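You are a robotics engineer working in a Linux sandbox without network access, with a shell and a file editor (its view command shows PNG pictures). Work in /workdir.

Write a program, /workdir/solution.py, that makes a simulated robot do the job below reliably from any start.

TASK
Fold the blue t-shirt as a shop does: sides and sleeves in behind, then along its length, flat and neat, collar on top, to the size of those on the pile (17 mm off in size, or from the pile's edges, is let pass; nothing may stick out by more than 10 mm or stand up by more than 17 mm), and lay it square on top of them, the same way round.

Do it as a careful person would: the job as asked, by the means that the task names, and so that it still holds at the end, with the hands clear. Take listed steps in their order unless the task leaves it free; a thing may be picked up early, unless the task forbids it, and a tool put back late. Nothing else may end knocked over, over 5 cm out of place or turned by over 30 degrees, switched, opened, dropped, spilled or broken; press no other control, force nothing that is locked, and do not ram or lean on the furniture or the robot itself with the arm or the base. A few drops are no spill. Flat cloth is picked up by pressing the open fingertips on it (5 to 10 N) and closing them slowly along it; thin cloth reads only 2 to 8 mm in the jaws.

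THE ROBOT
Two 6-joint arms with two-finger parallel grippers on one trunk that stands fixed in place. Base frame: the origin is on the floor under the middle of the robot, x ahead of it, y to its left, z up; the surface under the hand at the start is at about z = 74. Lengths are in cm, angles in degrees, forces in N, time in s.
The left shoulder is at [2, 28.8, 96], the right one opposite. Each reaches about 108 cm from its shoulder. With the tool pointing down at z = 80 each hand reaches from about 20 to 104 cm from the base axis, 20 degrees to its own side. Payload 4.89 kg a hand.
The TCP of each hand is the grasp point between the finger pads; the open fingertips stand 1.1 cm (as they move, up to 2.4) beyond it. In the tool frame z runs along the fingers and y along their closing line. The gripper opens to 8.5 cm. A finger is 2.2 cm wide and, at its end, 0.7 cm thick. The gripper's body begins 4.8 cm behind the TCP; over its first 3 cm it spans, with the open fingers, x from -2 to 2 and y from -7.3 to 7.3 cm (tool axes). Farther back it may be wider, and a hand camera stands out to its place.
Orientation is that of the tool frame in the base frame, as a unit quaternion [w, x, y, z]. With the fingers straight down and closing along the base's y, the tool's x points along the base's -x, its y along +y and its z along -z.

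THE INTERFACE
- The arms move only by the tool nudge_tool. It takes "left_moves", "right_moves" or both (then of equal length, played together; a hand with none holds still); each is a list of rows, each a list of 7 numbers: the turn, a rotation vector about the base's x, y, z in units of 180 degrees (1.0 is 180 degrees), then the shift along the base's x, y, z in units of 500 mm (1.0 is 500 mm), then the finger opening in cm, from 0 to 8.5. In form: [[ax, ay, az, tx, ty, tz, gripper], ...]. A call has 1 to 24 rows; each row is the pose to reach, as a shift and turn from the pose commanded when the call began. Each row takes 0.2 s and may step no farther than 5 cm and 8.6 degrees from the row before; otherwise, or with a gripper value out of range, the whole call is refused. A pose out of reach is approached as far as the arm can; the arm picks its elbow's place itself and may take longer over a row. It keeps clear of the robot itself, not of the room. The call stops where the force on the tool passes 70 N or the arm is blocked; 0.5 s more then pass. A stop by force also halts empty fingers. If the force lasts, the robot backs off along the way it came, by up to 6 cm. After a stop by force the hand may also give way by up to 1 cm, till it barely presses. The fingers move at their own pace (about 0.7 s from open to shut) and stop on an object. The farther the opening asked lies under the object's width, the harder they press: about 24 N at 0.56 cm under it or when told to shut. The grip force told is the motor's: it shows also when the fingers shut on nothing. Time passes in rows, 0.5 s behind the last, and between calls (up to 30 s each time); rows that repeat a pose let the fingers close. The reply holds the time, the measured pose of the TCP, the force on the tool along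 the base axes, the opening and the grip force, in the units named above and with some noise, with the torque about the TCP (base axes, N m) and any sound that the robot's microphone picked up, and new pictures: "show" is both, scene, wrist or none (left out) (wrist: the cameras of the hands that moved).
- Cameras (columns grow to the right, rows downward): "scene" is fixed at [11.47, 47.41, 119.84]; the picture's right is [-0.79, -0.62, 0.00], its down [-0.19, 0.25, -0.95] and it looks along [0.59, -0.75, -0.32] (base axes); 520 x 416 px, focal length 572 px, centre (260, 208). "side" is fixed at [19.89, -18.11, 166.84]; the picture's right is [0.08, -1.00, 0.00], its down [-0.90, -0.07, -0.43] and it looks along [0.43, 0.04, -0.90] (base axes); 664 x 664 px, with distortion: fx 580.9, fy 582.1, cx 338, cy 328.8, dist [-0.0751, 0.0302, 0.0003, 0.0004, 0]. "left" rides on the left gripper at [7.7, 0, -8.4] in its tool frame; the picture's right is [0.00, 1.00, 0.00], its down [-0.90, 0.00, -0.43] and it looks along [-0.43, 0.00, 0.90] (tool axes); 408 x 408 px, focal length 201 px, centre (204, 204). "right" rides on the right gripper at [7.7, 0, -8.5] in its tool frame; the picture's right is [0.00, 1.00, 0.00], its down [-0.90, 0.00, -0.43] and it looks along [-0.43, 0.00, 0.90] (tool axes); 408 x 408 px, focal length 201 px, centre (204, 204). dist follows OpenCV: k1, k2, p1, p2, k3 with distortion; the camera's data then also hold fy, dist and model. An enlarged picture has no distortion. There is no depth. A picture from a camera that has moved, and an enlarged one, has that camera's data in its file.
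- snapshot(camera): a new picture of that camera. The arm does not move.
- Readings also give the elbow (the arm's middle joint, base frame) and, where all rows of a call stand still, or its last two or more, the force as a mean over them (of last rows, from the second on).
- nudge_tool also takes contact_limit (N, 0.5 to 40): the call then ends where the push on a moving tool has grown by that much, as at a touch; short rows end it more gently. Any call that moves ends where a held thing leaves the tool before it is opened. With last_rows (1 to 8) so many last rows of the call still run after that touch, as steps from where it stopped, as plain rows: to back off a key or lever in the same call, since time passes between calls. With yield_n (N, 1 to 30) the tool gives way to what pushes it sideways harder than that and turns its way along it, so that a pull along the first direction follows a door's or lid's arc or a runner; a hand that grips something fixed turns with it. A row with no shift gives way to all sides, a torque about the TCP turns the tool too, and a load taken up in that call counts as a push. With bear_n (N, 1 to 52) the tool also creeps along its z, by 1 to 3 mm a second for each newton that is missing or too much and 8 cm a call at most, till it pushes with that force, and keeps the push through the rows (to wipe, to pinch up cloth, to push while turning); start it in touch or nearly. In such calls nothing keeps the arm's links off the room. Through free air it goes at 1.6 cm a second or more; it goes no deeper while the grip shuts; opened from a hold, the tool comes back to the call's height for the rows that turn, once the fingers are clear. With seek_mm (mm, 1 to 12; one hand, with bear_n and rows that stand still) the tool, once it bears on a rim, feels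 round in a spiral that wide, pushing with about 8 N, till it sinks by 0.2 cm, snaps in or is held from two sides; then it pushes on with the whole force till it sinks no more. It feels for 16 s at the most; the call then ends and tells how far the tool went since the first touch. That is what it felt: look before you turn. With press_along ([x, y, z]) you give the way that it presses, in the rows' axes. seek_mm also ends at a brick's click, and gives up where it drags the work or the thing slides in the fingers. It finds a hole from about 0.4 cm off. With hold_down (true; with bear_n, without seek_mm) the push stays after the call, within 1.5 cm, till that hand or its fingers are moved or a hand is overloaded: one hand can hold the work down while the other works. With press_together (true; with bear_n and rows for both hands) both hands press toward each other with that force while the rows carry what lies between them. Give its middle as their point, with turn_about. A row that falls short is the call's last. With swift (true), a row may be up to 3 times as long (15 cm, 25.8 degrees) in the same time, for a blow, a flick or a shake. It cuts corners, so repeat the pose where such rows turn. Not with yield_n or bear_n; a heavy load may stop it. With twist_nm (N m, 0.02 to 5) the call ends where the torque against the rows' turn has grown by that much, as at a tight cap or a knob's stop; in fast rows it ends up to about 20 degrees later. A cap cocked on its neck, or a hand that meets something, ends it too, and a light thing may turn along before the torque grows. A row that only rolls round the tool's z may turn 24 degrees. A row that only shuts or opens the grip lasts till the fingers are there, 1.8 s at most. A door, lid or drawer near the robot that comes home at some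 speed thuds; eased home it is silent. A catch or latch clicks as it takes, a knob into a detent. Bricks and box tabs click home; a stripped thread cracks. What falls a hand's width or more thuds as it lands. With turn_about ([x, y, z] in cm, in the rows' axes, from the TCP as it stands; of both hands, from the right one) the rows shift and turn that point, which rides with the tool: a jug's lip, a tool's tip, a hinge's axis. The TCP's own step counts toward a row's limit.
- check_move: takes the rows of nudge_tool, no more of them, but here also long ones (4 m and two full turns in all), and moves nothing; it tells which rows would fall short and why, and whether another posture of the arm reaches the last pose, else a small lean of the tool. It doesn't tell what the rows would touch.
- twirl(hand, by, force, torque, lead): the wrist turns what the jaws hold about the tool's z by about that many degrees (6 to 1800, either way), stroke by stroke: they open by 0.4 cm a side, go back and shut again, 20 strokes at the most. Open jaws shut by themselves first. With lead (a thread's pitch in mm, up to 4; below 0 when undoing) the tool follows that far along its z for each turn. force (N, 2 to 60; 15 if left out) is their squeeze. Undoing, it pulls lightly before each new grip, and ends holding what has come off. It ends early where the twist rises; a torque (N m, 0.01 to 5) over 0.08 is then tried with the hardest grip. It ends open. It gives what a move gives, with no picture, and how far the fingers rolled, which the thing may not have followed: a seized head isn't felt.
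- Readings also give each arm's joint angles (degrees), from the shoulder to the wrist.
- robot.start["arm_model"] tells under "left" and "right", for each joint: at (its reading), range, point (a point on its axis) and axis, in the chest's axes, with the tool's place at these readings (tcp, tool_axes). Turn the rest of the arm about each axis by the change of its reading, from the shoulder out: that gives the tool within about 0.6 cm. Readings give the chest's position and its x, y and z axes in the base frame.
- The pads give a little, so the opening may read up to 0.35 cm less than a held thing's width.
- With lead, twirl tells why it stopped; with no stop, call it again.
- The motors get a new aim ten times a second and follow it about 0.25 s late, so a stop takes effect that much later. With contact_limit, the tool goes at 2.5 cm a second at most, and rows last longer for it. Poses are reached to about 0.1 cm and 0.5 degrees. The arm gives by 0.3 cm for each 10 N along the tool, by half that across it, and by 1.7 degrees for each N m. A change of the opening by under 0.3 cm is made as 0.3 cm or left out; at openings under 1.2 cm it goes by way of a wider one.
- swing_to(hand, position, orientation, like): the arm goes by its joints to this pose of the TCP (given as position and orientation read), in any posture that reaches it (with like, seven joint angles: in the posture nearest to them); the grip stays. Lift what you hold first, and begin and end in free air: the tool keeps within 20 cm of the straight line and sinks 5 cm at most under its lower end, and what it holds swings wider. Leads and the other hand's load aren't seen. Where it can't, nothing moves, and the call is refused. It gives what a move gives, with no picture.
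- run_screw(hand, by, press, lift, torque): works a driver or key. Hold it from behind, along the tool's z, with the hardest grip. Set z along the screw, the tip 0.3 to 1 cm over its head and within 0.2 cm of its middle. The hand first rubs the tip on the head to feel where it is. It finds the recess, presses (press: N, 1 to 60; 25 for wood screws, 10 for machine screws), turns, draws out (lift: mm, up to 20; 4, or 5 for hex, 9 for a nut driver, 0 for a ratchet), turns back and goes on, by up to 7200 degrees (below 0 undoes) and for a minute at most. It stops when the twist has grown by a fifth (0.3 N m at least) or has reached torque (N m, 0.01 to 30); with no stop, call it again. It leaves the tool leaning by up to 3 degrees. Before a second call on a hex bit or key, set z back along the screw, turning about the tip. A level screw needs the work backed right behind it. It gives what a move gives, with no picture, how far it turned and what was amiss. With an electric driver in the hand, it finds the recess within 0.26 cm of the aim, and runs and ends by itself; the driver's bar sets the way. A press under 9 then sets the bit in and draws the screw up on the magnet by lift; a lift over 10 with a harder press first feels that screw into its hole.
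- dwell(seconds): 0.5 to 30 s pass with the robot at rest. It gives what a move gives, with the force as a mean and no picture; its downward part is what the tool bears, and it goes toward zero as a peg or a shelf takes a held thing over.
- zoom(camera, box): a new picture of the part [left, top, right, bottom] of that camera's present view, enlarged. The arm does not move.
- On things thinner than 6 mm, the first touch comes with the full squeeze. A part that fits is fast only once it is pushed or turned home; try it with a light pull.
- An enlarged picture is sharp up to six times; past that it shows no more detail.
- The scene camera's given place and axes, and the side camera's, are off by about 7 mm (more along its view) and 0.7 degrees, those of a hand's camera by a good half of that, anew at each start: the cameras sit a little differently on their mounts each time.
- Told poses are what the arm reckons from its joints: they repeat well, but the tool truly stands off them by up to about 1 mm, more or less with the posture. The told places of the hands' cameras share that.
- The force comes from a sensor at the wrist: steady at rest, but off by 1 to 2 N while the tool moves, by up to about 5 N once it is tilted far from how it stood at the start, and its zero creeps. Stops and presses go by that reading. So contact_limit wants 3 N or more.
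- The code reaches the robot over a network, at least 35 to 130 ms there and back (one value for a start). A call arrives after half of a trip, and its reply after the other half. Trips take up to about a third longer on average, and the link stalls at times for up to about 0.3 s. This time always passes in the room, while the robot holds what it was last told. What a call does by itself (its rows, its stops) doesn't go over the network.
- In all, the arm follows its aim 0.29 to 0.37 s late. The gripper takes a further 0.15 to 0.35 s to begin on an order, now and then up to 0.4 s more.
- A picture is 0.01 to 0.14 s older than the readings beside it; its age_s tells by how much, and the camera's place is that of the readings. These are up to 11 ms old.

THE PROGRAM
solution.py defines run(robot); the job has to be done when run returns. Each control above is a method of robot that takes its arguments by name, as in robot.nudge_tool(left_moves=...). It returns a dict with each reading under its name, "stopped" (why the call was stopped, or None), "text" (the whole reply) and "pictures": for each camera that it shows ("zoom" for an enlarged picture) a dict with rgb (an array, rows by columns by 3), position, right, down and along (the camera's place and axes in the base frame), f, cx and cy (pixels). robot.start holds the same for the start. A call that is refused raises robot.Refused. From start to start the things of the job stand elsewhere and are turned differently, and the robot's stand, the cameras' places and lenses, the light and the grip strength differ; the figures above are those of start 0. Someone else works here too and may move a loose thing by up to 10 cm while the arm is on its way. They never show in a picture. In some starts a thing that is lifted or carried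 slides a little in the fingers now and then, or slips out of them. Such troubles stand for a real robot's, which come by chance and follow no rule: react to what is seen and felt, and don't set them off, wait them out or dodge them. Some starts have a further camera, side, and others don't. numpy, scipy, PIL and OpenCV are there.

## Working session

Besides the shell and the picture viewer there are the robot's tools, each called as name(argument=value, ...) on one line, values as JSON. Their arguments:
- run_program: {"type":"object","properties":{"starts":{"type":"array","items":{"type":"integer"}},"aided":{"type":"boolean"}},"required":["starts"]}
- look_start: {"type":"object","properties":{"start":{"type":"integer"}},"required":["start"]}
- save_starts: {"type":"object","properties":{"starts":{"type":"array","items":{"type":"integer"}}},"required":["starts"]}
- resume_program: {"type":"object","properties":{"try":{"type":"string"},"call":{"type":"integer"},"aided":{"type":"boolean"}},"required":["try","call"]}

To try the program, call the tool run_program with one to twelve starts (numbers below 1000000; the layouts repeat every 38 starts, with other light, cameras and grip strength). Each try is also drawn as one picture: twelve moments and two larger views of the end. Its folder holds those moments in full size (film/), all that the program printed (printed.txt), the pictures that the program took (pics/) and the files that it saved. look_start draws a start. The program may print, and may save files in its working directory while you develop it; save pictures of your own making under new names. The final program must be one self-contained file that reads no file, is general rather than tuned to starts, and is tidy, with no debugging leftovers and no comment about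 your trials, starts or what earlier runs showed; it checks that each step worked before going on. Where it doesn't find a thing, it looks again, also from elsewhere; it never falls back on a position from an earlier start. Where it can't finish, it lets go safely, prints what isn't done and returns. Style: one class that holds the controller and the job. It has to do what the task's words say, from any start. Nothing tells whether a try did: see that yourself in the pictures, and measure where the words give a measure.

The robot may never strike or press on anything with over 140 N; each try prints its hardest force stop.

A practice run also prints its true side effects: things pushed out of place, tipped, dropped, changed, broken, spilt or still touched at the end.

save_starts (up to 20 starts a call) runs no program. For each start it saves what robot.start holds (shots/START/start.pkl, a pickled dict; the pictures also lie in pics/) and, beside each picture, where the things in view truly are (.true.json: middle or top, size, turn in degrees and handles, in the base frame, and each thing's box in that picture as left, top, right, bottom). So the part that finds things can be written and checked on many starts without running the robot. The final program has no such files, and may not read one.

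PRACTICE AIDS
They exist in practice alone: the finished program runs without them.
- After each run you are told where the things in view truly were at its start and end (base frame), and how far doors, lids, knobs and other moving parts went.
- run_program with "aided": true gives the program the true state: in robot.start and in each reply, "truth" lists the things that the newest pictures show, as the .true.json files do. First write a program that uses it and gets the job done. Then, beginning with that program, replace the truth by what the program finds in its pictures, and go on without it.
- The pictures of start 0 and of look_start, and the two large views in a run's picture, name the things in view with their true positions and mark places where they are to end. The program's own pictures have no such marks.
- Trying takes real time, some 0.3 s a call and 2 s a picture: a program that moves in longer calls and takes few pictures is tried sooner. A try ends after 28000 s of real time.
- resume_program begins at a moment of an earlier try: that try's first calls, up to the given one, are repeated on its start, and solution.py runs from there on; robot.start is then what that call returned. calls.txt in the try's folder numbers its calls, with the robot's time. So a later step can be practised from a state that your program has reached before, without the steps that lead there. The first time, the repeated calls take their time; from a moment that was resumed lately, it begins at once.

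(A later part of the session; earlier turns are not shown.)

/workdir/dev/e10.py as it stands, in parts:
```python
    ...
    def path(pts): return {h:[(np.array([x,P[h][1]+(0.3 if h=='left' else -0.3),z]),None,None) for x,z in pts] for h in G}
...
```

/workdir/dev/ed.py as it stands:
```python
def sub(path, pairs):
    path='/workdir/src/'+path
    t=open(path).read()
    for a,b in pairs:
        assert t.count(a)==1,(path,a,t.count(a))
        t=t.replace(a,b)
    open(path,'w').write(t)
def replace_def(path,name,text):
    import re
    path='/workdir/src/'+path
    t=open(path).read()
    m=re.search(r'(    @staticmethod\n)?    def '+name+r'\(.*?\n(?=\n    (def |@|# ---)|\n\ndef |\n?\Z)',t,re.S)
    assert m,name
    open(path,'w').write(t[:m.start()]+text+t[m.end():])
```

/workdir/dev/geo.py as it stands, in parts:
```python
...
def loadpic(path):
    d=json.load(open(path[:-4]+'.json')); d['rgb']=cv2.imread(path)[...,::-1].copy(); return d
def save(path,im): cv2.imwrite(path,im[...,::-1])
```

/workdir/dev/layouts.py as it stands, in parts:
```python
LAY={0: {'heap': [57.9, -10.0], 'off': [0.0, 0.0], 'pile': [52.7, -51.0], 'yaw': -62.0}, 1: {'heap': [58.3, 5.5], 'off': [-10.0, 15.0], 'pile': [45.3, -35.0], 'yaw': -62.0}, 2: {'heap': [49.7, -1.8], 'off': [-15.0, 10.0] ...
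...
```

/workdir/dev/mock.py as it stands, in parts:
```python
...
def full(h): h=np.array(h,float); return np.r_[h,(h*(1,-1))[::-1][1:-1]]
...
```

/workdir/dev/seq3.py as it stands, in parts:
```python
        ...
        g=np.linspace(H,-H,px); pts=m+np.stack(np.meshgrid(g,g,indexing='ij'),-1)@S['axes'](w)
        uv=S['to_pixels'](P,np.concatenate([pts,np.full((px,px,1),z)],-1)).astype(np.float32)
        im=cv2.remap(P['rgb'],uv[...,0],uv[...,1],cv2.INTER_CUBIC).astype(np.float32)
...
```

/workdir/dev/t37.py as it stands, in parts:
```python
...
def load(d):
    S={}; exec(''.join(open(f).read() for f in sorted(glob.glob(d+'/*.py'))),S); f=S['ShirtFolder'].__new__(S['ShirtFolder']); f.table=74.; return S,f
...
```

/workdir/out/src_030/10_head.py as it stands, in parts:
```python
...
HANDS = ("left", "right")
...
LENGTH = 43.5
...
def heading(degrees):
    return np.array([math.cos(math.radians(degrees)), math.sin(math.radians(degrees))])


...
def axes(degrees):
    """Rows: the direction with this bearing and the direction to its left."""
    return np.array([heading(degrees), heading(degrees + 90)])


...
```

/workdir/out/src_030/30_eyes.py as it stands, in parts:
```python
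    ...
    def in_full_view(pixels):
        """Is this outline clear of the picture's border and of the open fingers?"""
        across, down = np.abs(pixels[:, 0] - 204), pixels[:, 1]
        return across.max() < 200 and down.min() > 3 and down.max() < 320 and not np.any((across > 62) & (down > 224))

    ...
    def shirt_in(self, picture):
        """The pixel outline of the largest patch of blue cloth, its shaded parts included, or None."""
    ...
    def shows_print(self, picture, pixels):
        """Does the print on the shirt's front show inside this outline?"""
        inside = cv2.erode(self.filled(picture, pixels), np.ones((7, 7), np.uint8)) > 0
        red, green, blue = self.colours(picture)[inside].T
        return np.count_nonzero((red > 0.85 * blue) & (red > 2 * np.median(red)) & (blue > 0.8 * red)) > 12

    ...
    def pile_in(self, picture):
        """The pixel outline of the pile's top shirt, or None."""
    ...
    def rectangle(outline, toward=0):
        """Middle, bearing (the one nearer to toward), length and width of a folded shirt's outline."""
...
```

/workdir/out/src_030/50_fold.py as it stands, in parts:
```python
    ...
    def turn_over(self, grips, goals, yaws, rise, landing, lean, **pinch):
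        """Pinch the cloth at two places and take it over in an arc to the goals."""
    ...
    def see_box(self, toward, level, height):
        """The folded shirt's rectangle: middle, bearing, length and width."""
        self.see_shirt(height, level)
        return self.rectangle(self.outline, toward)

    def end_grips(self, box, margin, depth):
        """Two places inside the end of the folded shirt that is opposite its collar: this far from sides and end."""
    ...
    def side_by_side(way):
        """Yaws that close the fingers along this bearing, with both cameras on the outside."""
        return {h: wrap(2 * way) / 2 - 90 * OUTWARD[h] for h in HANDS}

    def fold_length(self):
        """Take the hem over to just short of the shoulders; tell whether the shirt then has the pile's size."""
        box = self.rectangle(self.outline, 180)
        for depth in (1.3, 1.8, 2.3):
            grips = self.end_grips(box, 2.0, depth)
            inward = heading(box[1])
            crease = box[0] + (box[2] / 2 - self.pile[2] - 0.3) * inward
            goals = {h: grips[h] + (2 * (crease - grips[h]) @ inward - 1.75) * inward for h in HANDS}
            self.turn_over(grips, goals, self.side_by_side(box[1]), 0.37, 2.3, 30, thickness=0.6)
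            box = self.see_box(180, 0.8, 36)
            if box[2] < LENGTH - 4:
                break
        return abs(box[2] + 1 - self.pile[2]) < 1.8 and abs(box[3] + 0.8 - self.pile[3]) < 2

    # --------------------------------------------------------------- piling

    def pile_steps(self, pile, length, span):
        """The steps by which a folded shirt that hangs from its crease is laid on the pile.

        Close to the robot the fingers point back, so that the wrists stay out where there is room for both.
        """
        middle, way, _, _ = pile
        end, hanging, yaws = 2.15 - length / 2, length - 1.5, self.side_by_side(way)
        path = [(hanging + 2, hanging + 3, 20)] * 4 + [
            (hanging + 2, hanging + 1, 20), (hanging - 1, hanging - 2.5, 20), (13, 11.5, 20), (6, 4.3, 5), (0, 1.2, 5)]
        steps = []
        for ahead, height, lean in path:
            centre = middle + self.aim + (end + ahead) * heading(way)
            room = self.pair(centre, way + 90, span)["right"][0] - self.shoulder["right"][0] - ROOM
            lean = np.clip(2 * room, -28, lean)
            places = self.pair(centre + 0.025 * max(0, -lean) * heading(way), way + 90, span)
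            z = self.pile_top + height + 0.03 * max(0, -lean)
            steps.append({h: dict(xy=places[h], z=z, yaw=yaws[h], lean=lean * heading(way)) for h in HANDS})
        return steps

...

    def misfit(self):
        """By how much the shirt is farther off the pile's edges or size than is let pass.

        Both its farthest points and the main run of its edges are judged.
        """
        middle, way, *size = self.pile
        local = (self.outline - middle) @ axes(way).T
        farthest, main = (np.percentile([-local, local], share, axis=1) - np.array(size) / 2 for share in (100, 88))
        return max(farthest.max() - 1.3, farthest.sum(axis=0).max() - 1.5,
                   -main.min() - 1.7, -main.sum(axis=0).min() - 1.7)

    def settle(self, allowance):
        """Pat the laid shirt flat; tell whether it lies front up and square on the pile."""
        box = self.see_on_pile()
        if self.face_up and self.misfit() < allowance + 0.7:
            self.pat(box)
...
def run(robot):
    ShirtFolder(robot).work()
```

View /workdir/out/a.png

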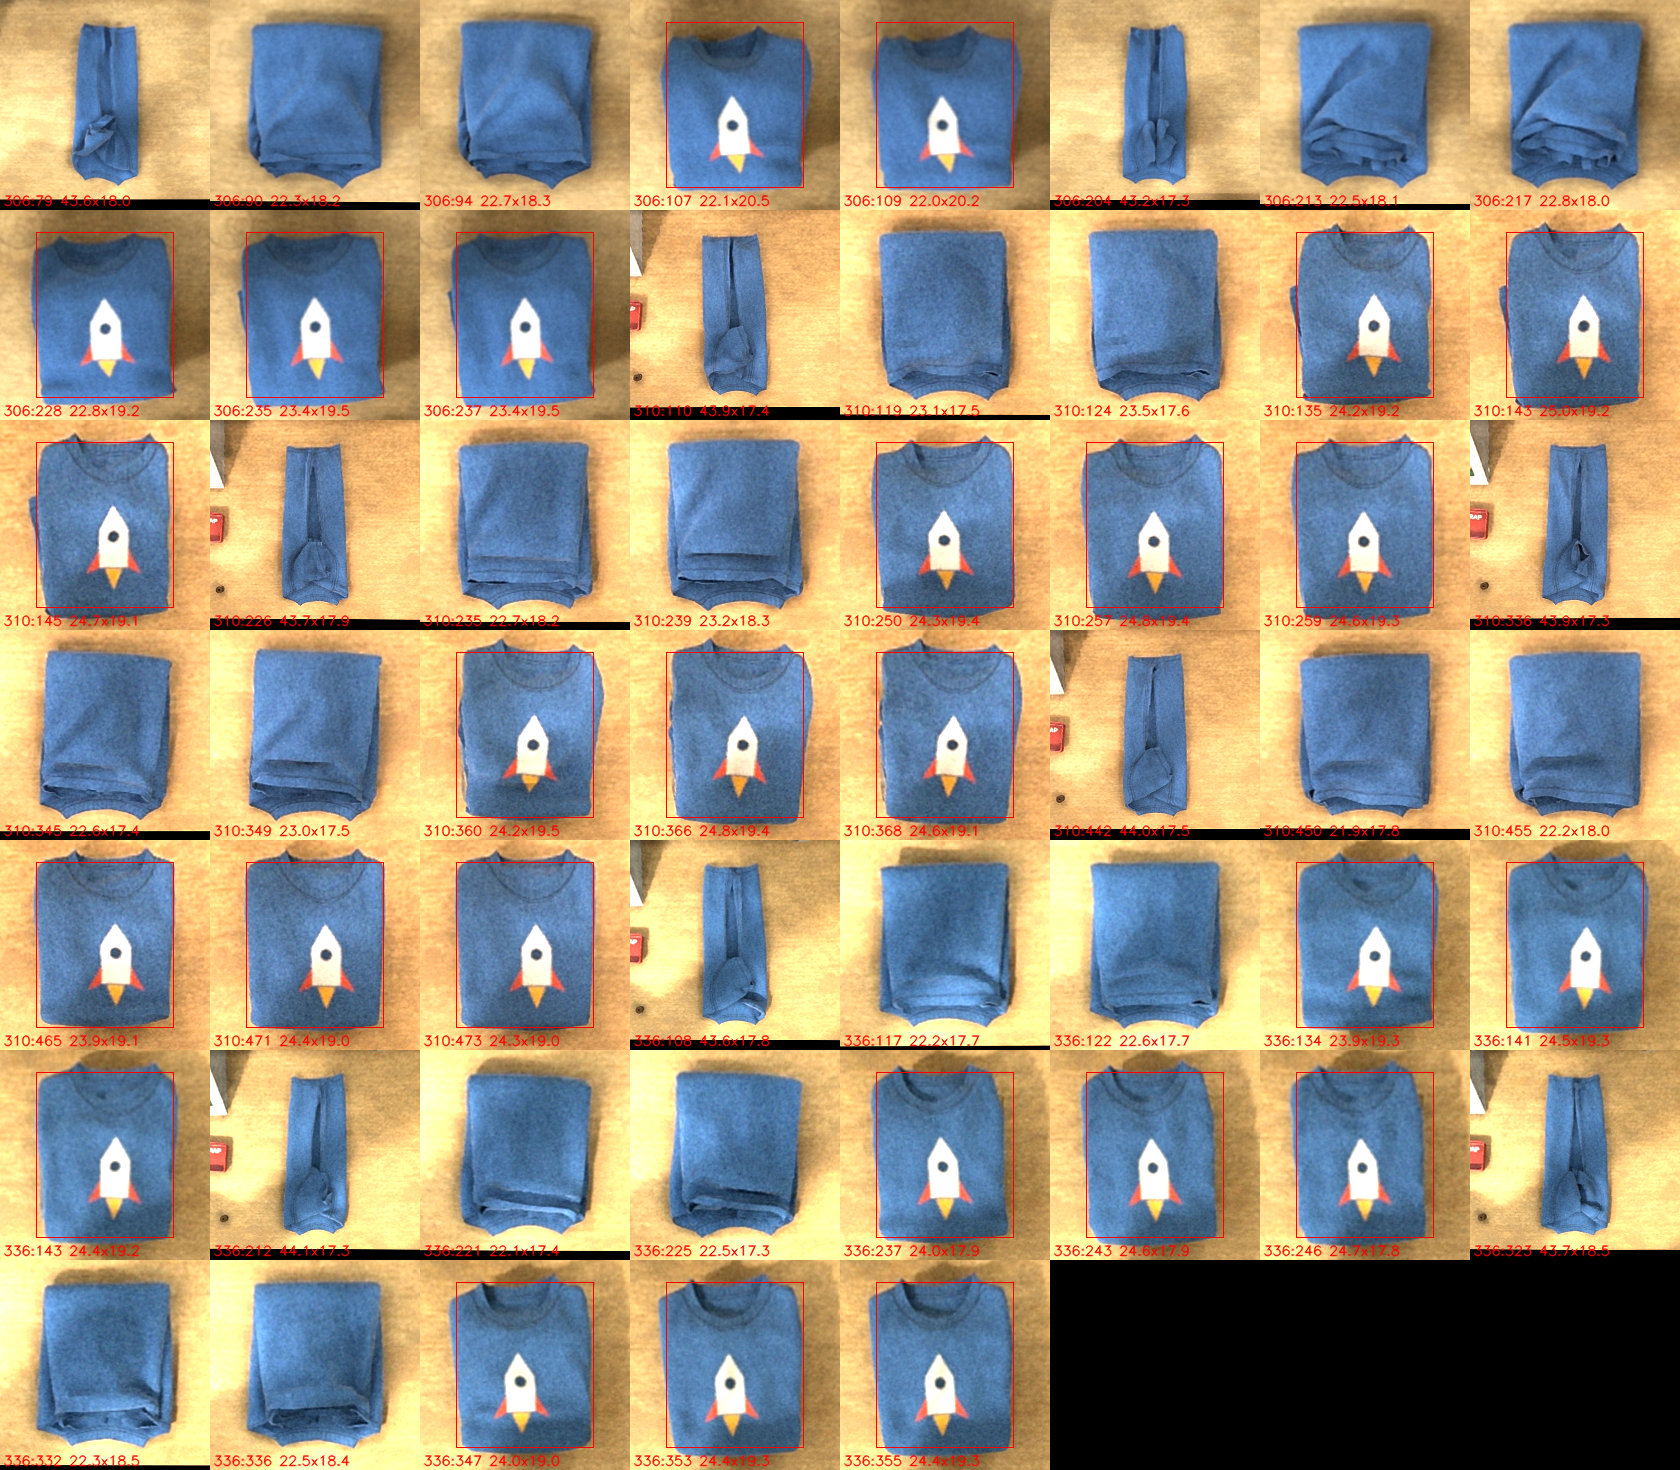

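```bash
cd /workdir && cat > dev/t38.py <<'EOF'
import sys,re,glob,os,pickle; sys.path[:0]=['/workdir','/workdir/dev']; os.chdir('/tmp')
import numpy as np, cv2
from geo import *
from multiprocessing import Pool
src=''.join(open(f).read() for f in sorted(glob.glob('/workdir/src/*.py'))); S={}; exec(src,S); exec(open('/workdir/dev/layouts.py').read(),S)
f=S['ShirtFolder'].__new__(S['ShirtFolder']); f.table=74.
def one(d):
    s=int(d.split('start')[1]); L=S['LAY'][s%38]; R=[]; cur=None; pile=None; strip=None; err=np.zeros(2)
    m,w=np.array(L['pile']),L['yaw']+90
    for p in sorted(glob.glob(d+'/pics/*right.png'))[1:]:
        P=loadpic(p); y=f.pile_in(P)
        if y is not None and f.in_full_view(y) and abs(P['right'][1])>0.9 and P['position'][2]<114:
            b=f.rectangle(S['to_plane'](P,y,77.3))
            if np.linalg.norm(np.array(P['position'][:2])-b[0])<12: pile=b; err=b[0]-m if np.linalg.norm(b[0]-m)<1.6 else err; continue
        o=f.shirt_in(P)
        if o is None or not f.in_full_view(o): continue
        q=S['closed'](S['to_plane'](P,o,79.1)); b=f.rectangle(q,0)
        on=pile is not None and np.linalg.norm(b[0]-pile[0])<6
        if on and cur and b[2]<28:
            u=(q-err-m)@S['axes'](w).T; cur['laid'].append((b[2],b[3],*(np.percentile([-u,u],100,axis=1)-(11.45,9.45)).T.ravel(),*(np.percentile([-u,u],85,axis=1)-(11.45,9.45)).T.ravel(),S['wrap'](b[1]-w)))
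        elif not on:
            q=S['to_plane'](P,o,74.9); b=f.rectangle(q,180)
            if S['area'](q)>.8*b[2]*b[3] and b[2]>40 and b[3]<22: strip=b[2:]; cur=None
            if S['area'](q)>.8*b[2]*b[3] and b[2]<28 and strip:
                if cur is None: cur=dict(s=s,run=d[14:17],strip=strip,pk=[],laid=[],pile=pile[2:],x=L['pile'][0],y=L['pile'][1],w=w); R.append(cur)
                cur['pk'].append(b[2:])
    return [r for r in R if r['laid']]
with Pool(4) as pool: R=sum(pool.map(one,sorted(sum((glob.glob(f'/workdir/runs/{r}_*') for r in sys.argv[1:]),[]))),[])
pickle.dump(R,open('/tmp/len.pkl','wb'))
for r in sorted(R,key=lambda r:r['x']):
    a,z=r['laid'][0],r['laid'][min(1,len(r['laid'])-1)]
    print(r['run'],r['s'],'x%.0f y%.0f w%.0f'%(r['x'],r['y'],r['w']),'pile %.1f %.1f'%r['pile'],'strip %.1f %.1f'%r['strip'],'pk %.1f %.1f'%r['pk'][0],'%.1f'%r['pk'][-1][0],'laid %.1f %.1f'%a[:2],'pat %.1f %.1f'%z[:2],'d %.1f'%(z[0]-r['pk'][0][0]),np.round(z[2:6],1),'%.0f'%z[10])
EOF
python dev/t38.py 028 029 030
```

```text
028 243 x37 y-33 w21 pile 21.7 18.0 strip 43.1 17.0 pk 21.5 17.4 22.0 laid 23.1 17.9 pat 23.4 18.0 d 1.9 [-0.6  1.3  0.5 -0.9] -3
028 243 x37 y-33 w21 pile 21.7 18.0 strip 42.9 17.2 pk 21.3 17.5 21.8 laid 23.1 19.8 pat 23.4 19.7 d 2.1 [-0.4  1.2 -0.2  1.2] -0
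029 281 x37 y-33 w21 pile 22.2 18.4 strip 44.3 16.4 pk 22.4 17.1 22.9 laid 23.3 19.2 pat 24.3 19.2 d 1.9 [ 0.5  1.  -0.   0.4] 1
030 319 x37 y-33 w21 pile 22.0 18.3 strip 43.7 17.5 pk 21.7 17.5 22.2 laid 23.6 19.0 pat 23.9 19.0 d 2.2 [ 0.4  0.9 -0.1  0.3] 0
030 310 x39 y-48 w-4 pile 22.4 18.3 strip 43.7 17.4 pk 23.0 17.5 23.4 laid 24.1 19.2 pat 25.0 19.2 d 1.9 [ 1.2  1.2 -0.4  0.8] 2
030 310 x39 y-48 w-4 pile 22.4 18.4 strip 43.6 17.9 pk 22.7 18.1 23.1 laid 24.3 19.4 pat 24.9 19.4 d 2.2 [1.3 1.1 0.1 0.6] 2
030 310 x39 y-48 w-4 pile 22.3 18.3 strip 43.9 17.3 pk 22.6 17.4 22.9 laid 24.2 19.5 pat 24.8 19.4 d 2.2 [ 0.5  1.9  1.3 -0.5] -2
030 310 x39 y-48 w-4 pile 22.3 18.3 strip 43.9 17.4 pk 21.9 17.8 22.2 laid 23.9 19.1 pat 24.4 19.0 d 2.5 [-0.   1.8  0.1  0.1] 0
028 229 x45 y-35 w28 pile 21.5 18.0 strip 43.4 16.4 pk 22.0 16.8 22.4 laid 22.8 19.1 pat 23.1 19.0 d 1.2 [ 0.2  0.3 -0.7  1. ] 3
029 295 x46 y-44 w15 pile 22.2 18.2 strip 43.6 17.1 pk 21.9 17.2 22.2 laid 22.6 18.3 pat 23.3 18.3 d 1.4 [ 0.4  0.5  0.  -0.4] 1
030 336 x46 y-49 w1 pile 22.2 18.2 strip 43.6 17.8 pk 22.2 17.7 22.5 laid 23.9 19.3 pat 24.5 19.3 d 2.3 [ 0.4  1.4  0.8 -0.4] -0
030 336 x46 y-49 w1 pile 22.1 18.1 strip 44.1 17.3 pk 22.1 17.3 22.4 laid 24.0 17.9 pat 24.6 17.9 d 2.6 [ 0.7  1.5 -0.9  0.5] 3
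030 336 x46 y-49 w1 pile 22.2 18.2 strip 43.6 18.4 pk 22.3 18.5 22.4 laid 24.0 19.0 pat 24.4 19.3 d 2.1 [0.8 1.  0.  0.8] 3
029 291 x47 y-33 w21 pile 22.0 18.2 strip 43.6 18.1 pk 21.9 18.2 22.2 laid 22.1 19.1 pat 21.9 18.8 d -0.0 [-0.4 -0.1  0.   0.2] 3
029 291 x47 y-33 w21 pile 21.9 18.2 strip 43.9 17.8 pk 22.4 17.9 22.9 laid 22.8 18.4 pat 23.3 18.3 d 0.9 [ 0.1  0.6 -0.2  0.1] 2
028 248 x47 y-38 w-11 pile 22.0 18.3 strip 43.4 16.8 pk 22.2 17.2 22.7 laid 23.5 19.4 pat 24.1 19.6 d 1.9 [0.4 1.2 0.7 0.2] 1
028 239 x49 y-46 w15 pile 21.5 17.8 strip 42.6 15.3 pk 21.1 15.6 21.4 laid 22.1 17.2 pat 22.8 17.2 d 1.8 [ 0.3 -0.  -1.3 -0.2] 1
029 288 x51 y-36 w-25 pile 22.0 18.2 strip 44.1 17.0 pk 22.0 17.1 22.5 laid 22.5 18.6 pat 23.1 18.8 d 1.1 [ 0.1  0.3  0.1 -0.1] -1
030 318 x52 y-51 w-21 pile 22.2 18.4 strip 43.9 17.1 pk 21.9 17.5 22.3 laid 22.8 19.3 pat 23.1 19.5 d 1.2 [-0.2  0.8  1.  -0.1] -3
028 240 x52 y-37 w34 pile 21.9 18.2 strip 43.5 16.6 pk 22.2 17.2 22.7 laid 23.6 18.7 pat 24.1 18.9 d 1.9 [0.1 1.3 0.1 0.2] -1
029 299 x52 y-31 w18 pile 22.0 18.2 strip 43.9 16.7 pk 21.8 16.9 22.2 laid 22.2 19.0 pat 22.9 19.1 d 1.1 [0.1 0.1 0.2 0.1] -0
030 304 x53 y-51 w28 pile 21.4 17.8 strip 43.0 16.2 pk 21.0 16.4 21.3 laid 21.7 18.0 pat 22.3 18.1 d 1.3 [-0.8  0.4 -0.4 -0.3] -2
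029 302 x53 y-43 w22 pile 22.1 18.4 strip 43.9 18.6 pk 22.4 18.8 22.7 laid 22.9 21.1 pat 23.4 20.6 d 1.0 [0.2 0.5 1.3 0.7] -2
029 302 x53 y-43 w22 pile 22.1 18.4 strip 43.6 18.3 pk 21.9 18.5 22.4 laid 22.5 20.1 pat 23.1 20.1 d 1.1 [0.  0.3 0.9 0.4] 0
028 244 x54 y-41 w-28 pile 22.4 19.2 strip 43.9 17.3 pk 22.4 18.0 22.8 laid 23.7 19.8 pat 24.2 19.8 d 1.8 [0.3 1.2 0.9 0.3] -1
030 306 x54 y-46 w2 pile 22.2 18.4 strip 43.5 18.0 pk 22.3 18.1 22.6 laid 22.1 20.5 pat 22.0 20.2 d -0.3 [ 0.1 -0.9  0.8  0.6] -1
030 306 x54 y-46 w2 pile 22.3 18.4 strip 43.1 17.2 pk 22.4 18.0 22.7 laid 22.8 19.2 pat 23.4 19.5 d 1.0 [ 0.9 -0.  -0.1  1. ] 2
030 334 x55 y-46 w-31 pile 22.2 18.8 strip 43.3 17.6 pk 22.6 17.7 23.2 laid 24.0 19.7 pat 24.4 19.7 d 1.7 [0.6 1.  0.2 0.8] -1
029 301 x56 y-36 w16 pile 21.6 18.0 strip 43.1 16.8 pk 21.7 16.7 22.1 laid 21.9 17.8 pat 22.7 17.9 d 1.0 [-0.3  0.3 -0.8 -0.2] 2
028 233 x56 y-29 w33 pile 21.5 18.0 strip 43.4 16.5 pk 21.4 17.1 21.4 laid 21.8 19.4 pat 22.5 19.5 d 1.1 [-0.1 -0.1 -0.1  0.8] 1
029 287 x58 y-72 w-24 pile 22.0 18.0 strip 44.0 17.0 pk 21.6 17.5 25.6 laid 22.4 18.7 pat 23.2 18.6 d 1.5 [ 18.6 -17.1 -14.9  15.9] 9
030 325 x58 y-72 w-24 pile 22.4 18.5 strip 44.2 17.6 pk 22.1 17.9 26.9 laid 23.8 19.8 pat 24.4 19.7 d 2.3 [ 19.  -17.1 -11.8  12.6] 1
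028 235 x59 y-26 w-3 pile 21.8 18.0 strip 43.8 16.4 pk 21.7 17.3 21.9 laid 21.8 17.6 pat 22.6 17.7 d 0.9 [ 0.2 -0.6  0.2 -0.9] -3
029 290 x62 y-31 w-29 pile 22.2 18.1 strip 42.5 18.0 pk 21.8 18.0 22.2 laid 22.2 18.5 pat 22.1 18.3 d 0.3 [-1.1  0.5 -0.  -0.4] 1
029 300 x62 y-28 w15 pile 21.8 18.1 strip 42.8 16.1 pk 21.8 16.6 22.3 laid 22.5 18.3 pat 23.3 18.3 d 1.4 [ 0.2  0.3 -0.5  0.1] -1
029 297 x65 y-38 w7 pile 22.1 18.2 strip 42.2 16.9 pk 22.3 16.8 22.8 laid 22.9 17.8 pat 22.7 17.5 d 0.4 [ 0.  -0.1 -1.  -0.2] 2
029 297 x65 y-38 w7 pile 22.2 18.2 strip 43.0 17.9 pk 22.2 18.1 22.6 laid 22.9 19.5 pat 22.9 19.5 d 0.7 [-0.   0.3  1.1 -0.4] -3
028 241 x68 y-43 w31 pile 21.8 18.3 strip 43.3 16.9 pk 21.8 16.9 22.2 laid 22.5 20.0 pat 23.0 20.0 d 1.3 [0.2 0.2 0.6 0.7] -1
030 331 x68 y-54 w32 pile 22.2 18.5 strip 44.0 17.7 pk 23.0 18.0 23.3 laid 22.9 20.1 pat 23.5 19.9 d 0.5 [0.4 0.2 1.2 0. ] -2
028 232 x68 y-34 w23 pile 21.8 18.1 strip 44.4 16.8 pk 21.3 17.0 21.8 laid 21.9 18.6 pat 22.6 18.9 d 1.2 [-0.4  0.5 -0.3  0.3] 1
029 292 x68 y-39 w-1 pile 21.6 17.8 strip 42.4 17.4 pk 22.3 17.6 22.5 laid 22.4 18.4 pat 23.0 18.3 d 0.7 [ 0.3  0.3 -0.4  0.4] 4
028 238 x69 y-35 w13 pile 21.8 18.1 strip 43.2 16.6 pk 21.4 16.9 21.9 laid 21.9 18.7 pat 22.5 18.5 d 1.1 [-0.3  0.4 -0.7  0.6] 3
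030 313 x74 y-39 w17 pile 22.2 18.4 strip 43.8 17.3 pk 22.0 17.6 22.2 laid 22.3 19.7 pat 22.9 19.7 d 0.9 [0.1 0.2 0.8 0.2] 1
030 332 x77 y-39 w-21 pile 21.1 17.7 strip 42.0 17.1 pk 21.1 17.1 24.6 laid 21.4 17.8 pat 22.3 18.0 d 1.3 [ 7.6 -7.6 -4.1  3.4] 2
030 327 x78 y-36 w-22 pile 21.9 18.1 strip 44.7 16.9 pk 21.8 17.1 24.8 laid 21.8 18.7 pat 22.5 18.5 d 0.7 [ 7.7 -6.7 -1.9  2.8] 8
```

```bash
cd /workdir && cat > /tmp/r.py <<'EOF'
import pickle,numpy as np,math
R=pickle.load(open('/tmp/len.pkl','rb')); rows=[]
for r in R:
    if r['s']%38 in(21,23,28): continue
    w=math.radians(r['w']); k=np.sqrt(21.95*18.2/r['pile'][0]/r['pile'][1])
    x=r['x']+(2.15-11)*math.cos(w)+7*math.sin(w); lean=np.clip(2*(x-6-39),-28,5)
    z=np.array(r['laid'][min(1,len(r['laid'])-1)]); h=np.array([11.45,11.45,9.45,9.45])
    rows.append((lean,r['s'],r['pk'][0][0]*k,z[0]*k,(z[0]-r['pk'][0][0])*k,r['pk'][0][1]*k,z[1]*k,*((z[2:6]+h)*k-h),*((z[6:10]+h)*k-h),z[10]))
rows=np.array(sorted(rows)); np.set_printoptions(linewidth=200,suppress=True,precision=1)
print('lean start pkL L d pkW W | far x4 | main x4 | turn'); print(rows)
for lo,hi in((-30,-20),(-20,-8),(-8,3),(3,6)):
    m=(rows[:,0]>lo)&(rows[:,0]<=hi); np.set_printoptions(precision=2); print(lo,hi,m.sum(),rows[m,2:].mean(0),'\n         ',rows[m,2:].std(0))
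EOF
python /tmp/r.py
```

```text
lean start pkL L d pkW W | far x4 | main x4 | turn
[[-28.  310.   21.6  24.1   2.5  17.6  18.8  -0.2   1.7   0.   -0.   -0.6   0.3  -0.4  -0.6   0.2]
 [-28.  310.   22.3  24.5   2.2  17.2  19.2   0.4   1.7   1.2  -0.6   0.    0.2   0.1  -1.2  -2.4]
 [-28.  310.   22.3  24.5   2.2  17.9  19.1   1.1   1.    0.    0.4   0.7  -0.5  -0.2  -0.4   2. ]
 [-28.  310.   22.7  24.6   1.9  17.2  18.9   1.    1.   -0.5   0.7   0.5  -0.1  -0.8  -0.6   1.7]
 [-27.1 243.   21.5  23.6   2.1  17.7  19.9  -0.3   1.3  -0.1   1.3  -0.6   0.1  -0.5  -0.   -0.5]
 [-27.1 243.   21.7  23.7   1.9  17.6  18.1  -0.5   1.4   0.6  -0.8  -0.7   0.2   0.   -1.1  -3.3]
 [-27.1 281.   22.1  24.    1.9  16.9  19.    0.4   0.9  -0.1   0.3   0.   -0.3  -0.6  -0.9   0.6]
 [-27.1 319.   21.6  23.8   2.2  17.4  18.9   0.3   0.8  -0.1   0.2   0.1  -0.7  -0.5  -0.5   0.1]
 [-15.2 248.   22.1  24.    1.9  17.1  19.5   0.3   1.1   0.6   0.2  -0.1  -0.5  -0.9  -0.3   1.4]
 [-14.7 336.   22.   24.6   2.6  17.3  17.9   0.7   1.5  -0.9   0.5   0.1   0.1  -1.3  -0.3   3.4]
 [-14.7 336.   22.1  24.3   2.3  17.6  19.2   0.3   1.3   0.8  -0.4  -0.1   0.3   0.1  -1.1  -0. ]
 [-14.7 336.   22.2  24.3   2.1  18.4  19.2   0.7   0.9  -0.    0.7   0.4  -0.4  -0.4  -0.2   3.4]
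 [-12.3 295.   21.7  23.2   1.4  17.   18.2   0.3   0.4  -0.   -0.5  -0.2  -0.8  -0.3  -0.9   1.5]
 [-10.4 288.   21.9  23.    1.1  17.1  18.7   0.    0.3   0.1  -0.1  -0.4  -0.6  -0.2  -0.9  -1.1]
 [ -8.5 229.   22.3  23.5   1.2  17.1  19.3   0.4   0.5  -0.6   1.1   0.1  -0.6  -1.   -0.3   3. ]
 [ -7.9 318.   21.7  22.9   1.2  17.3  19.3  -0.3   0.7   0.9  -0.2  -0.6  -0.2   0.3  -1.2  -3. ]
 [ -7.1 291.   21.9  21.9  -0.   18.2  18.8  -0.4  -0.1   0.    0.2  -0.7  -1.4  -0.7  -0.8   3.1]
 [ -7.1 291.   22.4  23.3   0.9  18.   18.3   0.1   0.6  -0.2   0.1  -0.2  -0.4  -0.6  -0.5   2.3]
 [ -5.9 239.   21.6  23.4   1.8  16.   17.6   0.5   0.2  -1.2   0.    0.2  -1.1  -1.4  -0.9   1. ]
 [ -5.2 244.   21.6  23.4   1.8  17.4  19.1  -0.1   0.8   0.5  -0.   -0.4  -0.4  -0.8  -0.6  -1.2]
 [ -2.2 334.   22.1  23.8   1.7  17.3  19.3   0.3   0.7  -0.1   0.6  -0.   -0.6  -0.8  -0.1  -1. ]
 [  1.2 306.   22.1  21.8  -0.3  17.9  20.    0.   -1.    0.7   0.5  -0.3  -2.4  -0.3  -0.2  -0.8]
 [  1.2 306.   22.2  23.1   1.   17.8  19.3   0.8  -0.1  -0.2   0.9   0.3  -1.   -0.8   0.1   1.6]
 [  2.5 299.   21.8  22.8   1.1  16.9  19.1   0.1   0.1   0.2   0.1  -0.1  -1.1  -0.3  -0.8  -0.2]
 [  4.4 302.   21.7  22.9   1.1  18.4  19.9  -0.1   0.2   0.8   0.4  -0.5  -0.5   0.1  -0.3   0.1]
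 [  4.4 302.   22.2  23.2   1.   18.6  20.4   0.1   0.3   1.2   0.6  -0.3  -0.6   0.6  -0.2  -1.7]
 [  5.  232.   21.5  22.7   1.2  17.1  19.   -0.4   0.6  -0.2   0.4  -0.6  -0.9  -0.6  -0.5   1.4]
 [  5.  233.   21.8  22.9   1.1  17.4  19.9   0.1   0.1   0.1   1.   -0.3  -1.   -0.7  -0.3   0.9]
 [  5.  235.   21.9  22.8   0.9  17.4  17.8   0.3  -0.5   0.2  -0.9  -0.   -1.2  -0.9  -1.3  -3.5]
 [  5.  238.   21.5  22.7   1.1  17.   18.6  -0.2   0.5  -0.6   0.7  -0.6  -0.7  -0.9  -0.3   3.5]
 [  5.  240.   22.2  24.1   1.9  17.2  18.9   0.1   1.3   0.1   0.2  -0.3  -0.1  -1.   -0.6  -0.8]
 [  5.  241.   21.8  23.1   1.3  16.9  20.    0.2   0.3   0.6   0.7   0.   -0.8   0.1  -0.8  -1.1]
 [  5.  290.   21.7  22.    0.3  18.   18.3  -1.2   0.4  -0.1  -0.5  -1.5  -0.6  -0.4  -1.    1.2]
 [  5.  292.   22.7  23.4   0.7  17.9  18.7   0.5   0.5  -0.2   0.6   0.2  -1.   -0.7   0.    4.4]
 [  5.  297.   22.1  22.8   0.7  18.   19.3  -0.1   0.3   1.   -0.5  -0.4  -0.7   0.3  -0.9  -2.6]
 [  5.  297.   22.2  22.6   0.4  16.7  17.4  -0.   -0.2  -1.1  -0.2  -0.5  -1.1  -1.4  -0.9   1.9]
 [  5.  300.   22.   23.4   1.4  16.8  18.5   0.3   0.4  -0.5   0.2   0.   -0.8  -0.9  -0.8  -0.5]
 [  5.  301.   22.1  23.1   1.   16.9  18.2  -0.2   0.5  -0.7  -0.   -0.5  -0.3  -0.8  -0.5   2.5]
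 [  5.  304.   21.5  22.8   1.4  16.8  18.5  -0.5   0.7  -0.2  -0.1  -1.2  -0.3  -0.8  -0.7  -1.5]
 [  5.  313.   21.8  22.7   0.9  17.4  19.5  -0.1   0.1   0.7   0.1  -0.3  -1.4  -0.1  -0.6   0.7]
 [  5.  331.   22.7  23.2   0.5  17.8  19.6   0.3   0.    1.1  -0.1  -0.2  -0.8   0.4  -0.7  -1.6]]
-30 -20 8 [21.99 24.1   2.11 17.42 18.99  0.28  1.21  0.11  0.2  -0.08 -0.09 -0.36 -0.64 -0.2 ] 
          [0.41 0.36 0.19 0.3  0.46 0.53 0.33 0.48 0.63 0.49 0.35 0.3  0.37 1.74]
-20 -8 7 [22.05 23.84  1.8  17.36 18.86  0.4   0.86  0.01  0.22 -0.01 -0.35 -0.58 -0.57  1.67] 
          [0.17 0.57 0.52 0.45 0.58 0.24 0.43 0.55 0.56 0.24 0.38 0.46 0.34 1.61]
-8 3 9 [21.93 22.93  1.01 17.41 18.97  0.11  0.2   0.07  0.25 -0.2  -0.97 -0.6  -0.57  0.21] 
          [0.28 0.63 0.7  0.64 0.65 0.36 0.54 0.57 0.32 0.32 0.61 0.44 0.38 1.82]
3 6 17 [21.96 22.96  0.99 17.42 18.98 -0.05  0.32  0.13  0.15 -0.4  -0.76 -0.46 -0.6   0.19] 
          [0.36 0.44 0.4  0.57 0.81 0.37 0.39 0.64 0.49 0.41 0.33 0.55 0.31 2.09]
```

```bash
cd /workdir && cat > dev/t39.py <<'EOF'
import sys,re,glob,os,pickle; sys.path[:0]=['/workdir','/workdir/dev']; os.chdir('/tmp')
import numpy as np, cv2
from geo import *
from multiprocessing import Pool
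src=''.join(open(f).read() for f in sorted(glob.glob('/workdir/src/*.py'))); S={}; exec(src,S); exec(open('/workdir/dev/layouts.py').read(),S)
f=S['ShirtFolder'].__new__(S['ShirtFolder']); f.table=74.; px=230; H=13.5
def one(d):
    s=int(d.split('start')[1]); L=S['LAY'][s%38]; R=[]; run=[]
    for p in sorted(glob.glob(d+'/pics/*right.png'))[1:]:
        P=loadpic(p); o=f.shirt_in(P)
        if o is None or not f.in_full_view(o): continue
        q=S['closed'](S['to_plane'](P,o,79.1)); b=f.rectangle(q,0)
        if np.linalg.norm(b[0]-L['pile'])<4 and b[2]<26 and f.shows_print(P,o): run.append((P,q,b))
        elif run: R.append(run[-1]); run=[]
    if run: R.append(run[-1])
    ims=[]
    for P,q,b in R:
        m,w=b[:2]; g=np.linspace(H,-H,px); pts=m+np.stack(np.meshgrid(g,g,indexing='ij'),-1)@S['axes'](w)
        uv=S['to_pixels'](P,np.concatenate([pts,np.full((px,px,1),79.1)],-1)).astype(np.float32)
        im=cv2.remap(P['rgb'],uv[...,0],uv[...,1],cv2.INTER_CUBIC).astype(np.float32)
        k=np.median(im[px//5:px//3,px//3:2*px//3,2]); im=np.clip(im*165/k,0,255).astype(np.uint8).copy()
        u,v=((q-m)@S['axes'](w).T).T; lv=np.linspace(u.min()+1.5,u.max()-3,30); out=[]
        for sg in(1,-1):
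            e=np.array([(sg*v)[abs(u-l)<0.35].max() for l in lv]); out.append(e.max()-np.median(e))
        cv2.putText(im,f'{s} L{out[0]:.1f} R{out[1]:.1f}',(3,px-3),0,0.45,(255,0,0),1,cv2.LINE_AA); ims.append((im,out))
    return ims
with Pool(4) as pool: R=sum(pool.map(one,sorted(sum((glob.glob(f'/workdir/runs/{r}_*') for r in sys.argv[1:]),[]))),[])
print(np.round(np.percentile([r[1] for r in R],[10,50,90,100],axis=0),2)); ims=[r[0] for r in R]
C=7; rows=[ims[i:i+C] for i in range(0,len(ims),C)]
save('/workdir/out/a.png',np.vstack([np.hstack(r+[np.zeros((px,px,3),np.uint8)]*(C-len(r))) for r in rows]))
EOF
python dev/t39.py 029 030
```

```text
[[0.2  0.26]
 [0.43 0.38]
 [0.81 0.6 ]
 [1.29 0.7 ]]
```

View /workdir/out/a.png

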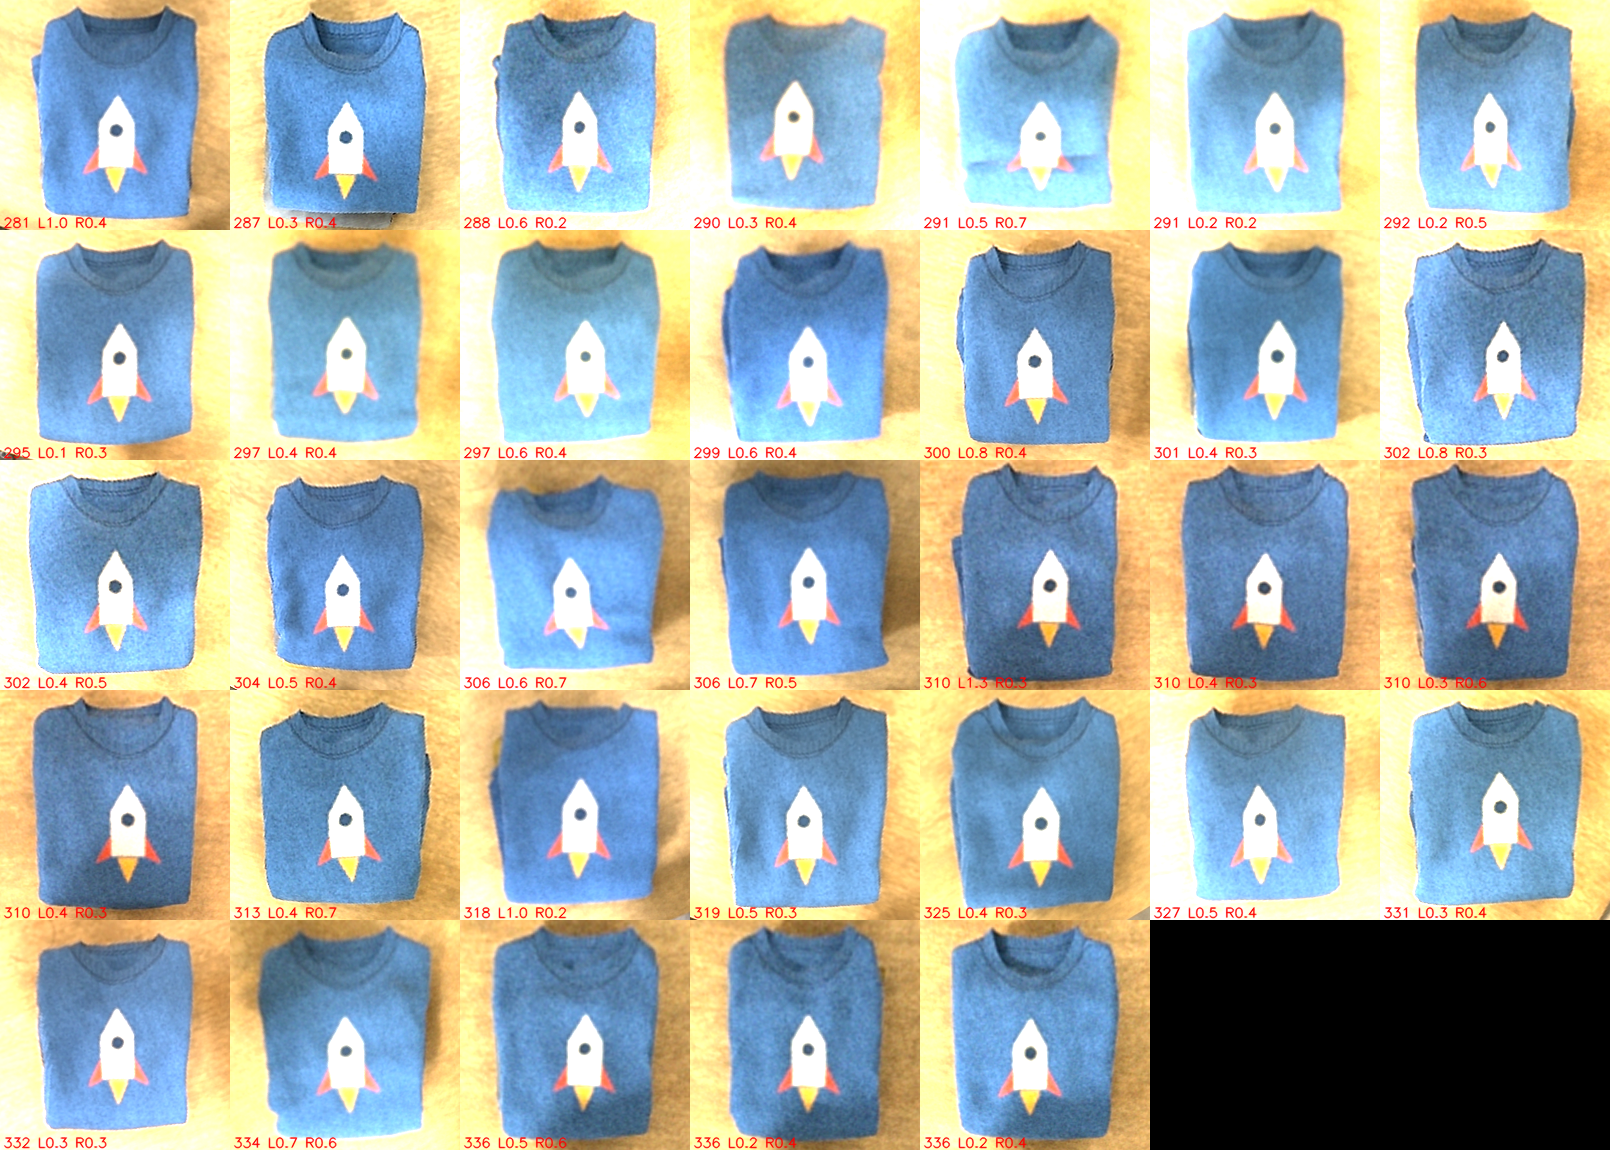

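```bash
cd /workdir && cat > /tmp/h.py <<'EOF'
import glob,re,math,numpy as np
exec(open('dev/layouts.py').read().split('\ndef ')[0]); np.set_printoptions(precision=1,suppress=True,linewidth=200)
def ax(d): a=math.radians(d); return np.array([[math.cos(a),math.sin(a)],[-math.sin(a),math.cos(a)]])
rows=[]
for d in sorted(glob.glob('runs/02[89]_*')):
    s=int(d.split('start')[1]); L=LAY[s%38]; pk=None; first=True
    for l in open(d+'/log.txt'):
        m=re.match(r"    T (\[\[.*?\]\]) (\[.*?\])",l)
        if m: c=np.array(eval(m[1]))[:,:2]; n=np.array(eval(m[2]))[:2]
        m=re.match(r"  > package True (\[.*?\]) (\S+)",l)
        if m: q=(c[:2]-n)@ax(float(m[2])-180).T; pk=q[np.argsort(-q[:,1])]; first=True
        m=re.match(r"  > laid \S+ u \S+ \S+ v \S+ \S+ (\S+)",l)
        if m and pk is not None and first:
            first=False; q=(c[:2]-n)@ax(L['yaw']+90+float(m[1])).T; q=q[np.argsort(-q[:,1])]
            rows.append((s,L['yaw']+90,*pk[:,1],pk[:,1].mean(),*q[:,1],q[:,1].mean(),q[:,1].mean()-pk[:,1].mean(),*pk[:,0],*q[:,0]))
rows=np.array(rows); print('start way | package L R mid | laid L R mid | shift | u pk, u laid'); print(rows); print(rows.mean(0)); print(rows.std(0))
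EOF
python /tmp/h.py
```

```text
start way | package L R mid | laid L R mid | shift | u pk, u laid
[[229.   28.    1.   -2.5  -0.8   8.3  -3.5   2.4   3.1  -0.1   1.3  -2.9  -5.3]
 [232.   23.    2.3  -0.8   0.7   6.   -2.8   1.6   0.9  -0.3   3.   -2.1  -4.6]
 [233.   33.    2.6  -0.7   1.    8.6  -1.5   3.6   2.6  -0.4   1.1  -1.9  -3.6]
 [235.   -3.    2.2  -1.9   0.1   5.2  -3.1   1.1   0.9   0.1   0.6  -2.5  -4.3]
 [238.   13.    0.7  -2.5  -0.9   4.   -4.4  -0.2   0.7   0.7   0.   -3.7  -5. ]
 [239.   15.    1.   -0.8   0.1   4.1  -2.5   0.8   0.7   0.6   1.7  -4.   -4.7]
 [240.   34.    2.3  -1.6   0.4   5.6  -4.5   0.5   0.1   1.1   2.   -3.9  -4.9]
 [241.   31.    2.5  -1.8   0.4   6.9  -3.5   1.7   1.3  -0.2   0.8  -3.2  -5.8]
 [243.   21.    1.6  -1.8  -0.1   4.   -2.8   0.6   0.7   1.4   2.1  -4.7  -4.4]
 [243.   21.   -0.1  -1.7  -0.9   6.9  -4.6   1.2   2.1   1.7   1.1  -4.7  -5.7]
 [244.  -28.    2.6  -3.2  -0.3   5.2  -6.1  -0.4  -0.2   1.1   2.   -3.6  -4.4]
 [248.  -11.    1.9  -2.7  -0.4   3.9  -6.2  -1.2  -0.8   0.9   2.   -3.5  -6.8]
 [281.   21.    0.7  -0.8  -0.1   6.7  -1.8   2.5   2.5   1.4   2.6  -3.7  -6. ]
 [287.  -24.    2.3   0.5   1.4   3.   -1.9   0.6  -0.8   1.3   2.2  -5.2  -5. ]
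 [288.  -25.    1.8  -1.7   0.    6.6  -2.8   1.9   1.8   0.1   1.9  -3.3  -5.3]
 [290.  -29.   -0.6  -1.3  -1.    2.   -3.9  -0.9   0.    2.    2.6  -4.6  -8. ]
 [291.   21.    2.5  -0.7   0.9   6.6  -1.9   2.3   1.4   1.4   2.2  -2.7  -5.2]
 [291.   21.    2.6  -1.    0.8   5.4  -1.8   1.8   1.    1.    2.6  -5.5  -6.8]
 [292.   -1.   -0.5  -1.   -0.7   2.1  -3.8  -0.9  -0.1   1.7   5.8  -6.   -6.2]
 [295.   15.    2.3  -1.4   0.5   3.5  -3.4   0.   -0.5  -0.6   1.4  -2.9  -5.4]
 [297.    7.    0.3  -0.2   0.1   2.2  -2.3  -0.   -0.1   3.2   4.2  -5.2  -6.3]
 [297.    7.    1.1  -0.1   0.5   4.4  -4.    0.2  -0.4   3.3   3.1  -6.5  -6. ]
 [299.   18.    1.1  -2.2  -0.6   4.9  -4.6   0.1   0.7   0.1   0.7  -3.   -3.6]
 [300.   15.    0.   -0.6  -0.3   7.   -3.3   1.8   2.1   1.    3.1  -2.8  -4.7]
 [301.   16.    0.2  -4.4  -2.1   6.7  -3.2   1.8   3.9   0.9   2.1  -3.9  -5.1]
 [302.   22.    2.7  -0.7   1.    8.8  -1.9   3.5   2.5   0.3   2.2  -4.3  -4.1]
 [302.   22.    1.   -1.8  -0.4   4.6  -4.7  -0.    0.4   2.9   1.5  -5.8  -4.6]]
[269.6  10.5   1.4  -1.5  -0.    5.3  -3.4   1.    1.    1.    2.1  -3.9  -5.2]
[28.1 18.5  1.   1.   0.8  1.9  1.2  1.3  1.2  1.   1.1  1.2  1. ]
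```

```bash
cd /workdir && cat > /tmp/e.py <<'EOF'
import sys; sys.path.insert(0,'/workdir/dev')
from ed import *
replace_def('50_fold.py','fold_length','''    def fold_length(self):
        """Take the hem over to just short of the shoulders; tell whether the shirt then has the pile's size.

        Room is left for what the lay on the pile does: fingers that point back draw the shirt longer, and the hem
        spreads most at the side that was folded last.
        """
        lean = self.pile_steps(self.pile, self.pile[2], 14)[-1]["right"]["lean"] @ heading(self.pile[1])
        length = self.pile[2] - np.interp(-lean, (5, 15), (0, 1))
        box = self.rectangle(self.outline, 180)
        for depth in (1.3, 1.8, 2.3):
            grips = self.end_grips(box, 2.0, depth)
            inward = heading(box[1])
            crease = box[0] + (box[2] / 2 - length - 0.3) * inward
            goals = {h: grips[h] + (2 * (crease - grips[h]) @ inward - 1.75, 0.55) @ axes(box[1]) for h in HANDS}
            self.turn_over(grips, goals, self.side_by_side(box[1]), 0.37, 2.3, 30, thickness=0.6)
            box = self.see_box(180, 0.8, 36)
            if box[2] < LENGTH - 4:
                break
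        return abs(box[2] + 1 - length) < 1.8 and abs(box[3] + 0.8 - self.pile[3]) < 2
''')
replace_def('50_fold.py','misfit','''    def misfit(self):
        """By how much the shirt is farther off the pile's edges or size, or sticks out farther, than is let pass.

        Both its farthest points and the main run of its edges are judged.
        """
        def reaches(degrees):
            local = (self.outline - middle) @ axes(degrees).T
            return np.percentile([-local, local], (100, 88), axis=1) - np.array(size) / 2

        middle, way, *size = self.pile
        farthest, main = reaches(way)
        sticks_out = np.subtract(*reaches(self.rectangle(self.outline, way)[1]))[:, 1]
        return max(farthest.max() - 1.3, farthest.sum(axis=0).max() - 1.5,
                   -main.min() - 1.7, -main.sum(axis=0).min() - 1.7, sticks_out.max() - 0.8)
''')
sub('50_fold.py',[('centre + 0.025 * max(0, -lean)','centre + 0.02 * max(0, -lean)')])
EOF
python /tmp/e.py; cat >> dev/t39.py <<'EOF'
EOF
sed -e 's/cv2.putText(im,f.{s} L.*/loc=(q-m)@S["axes"](w).T; print(s,np.round(out,1),np.round(np.subtract(*np.percentile([-loc,loc],(100,88),axis=1))[::-1,1],2),np.round(np.subtract(*np.percentile([-loc,loc],(100,88),axis=1))[:,0],2)); ims.append((im,out))/' dev/t39.py > /tmp/t39b.py; python /tmp/t39b.py 029 030 | sort | column -c 160; ./mk.sh x7; python dev/mock.py 21 6 2 | tail; grep -h -B3 "> laid" runs/02[89]_*/log.txt | grep "    T" | sed -e 's/.*\] \([0-9.]*\) [0-9.]* \[\[.*/\1/' | tr '\n' ' '
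```

```text
The shirt lies folded on the pile.
21 time 230 left 7
The shirt lies folded on the pile.
6 time 171 left 7
The shirt lies folded on the pile.
2 time 328 left 0
82.0 81.1 82.1 81.3 81.8 81.1 81.8 80.9 81.9 81.4 82.0 81.4 81.8 81.0 81.6 81.2 82.0 81.6 82.0 81.4 81.6 81.2 81.8 81.0 81.8 81.1 82.2 81.6 81.6 81.6 82.0 81.5 82.2 82.3 82.0 81.4 82.2 81.5 81.9 81.3 82.6 82.0 82.1 81.4 81.6 81.2 82.6 81.8 82.1 81.2 82.1 81.4 bash: column: command not found
```

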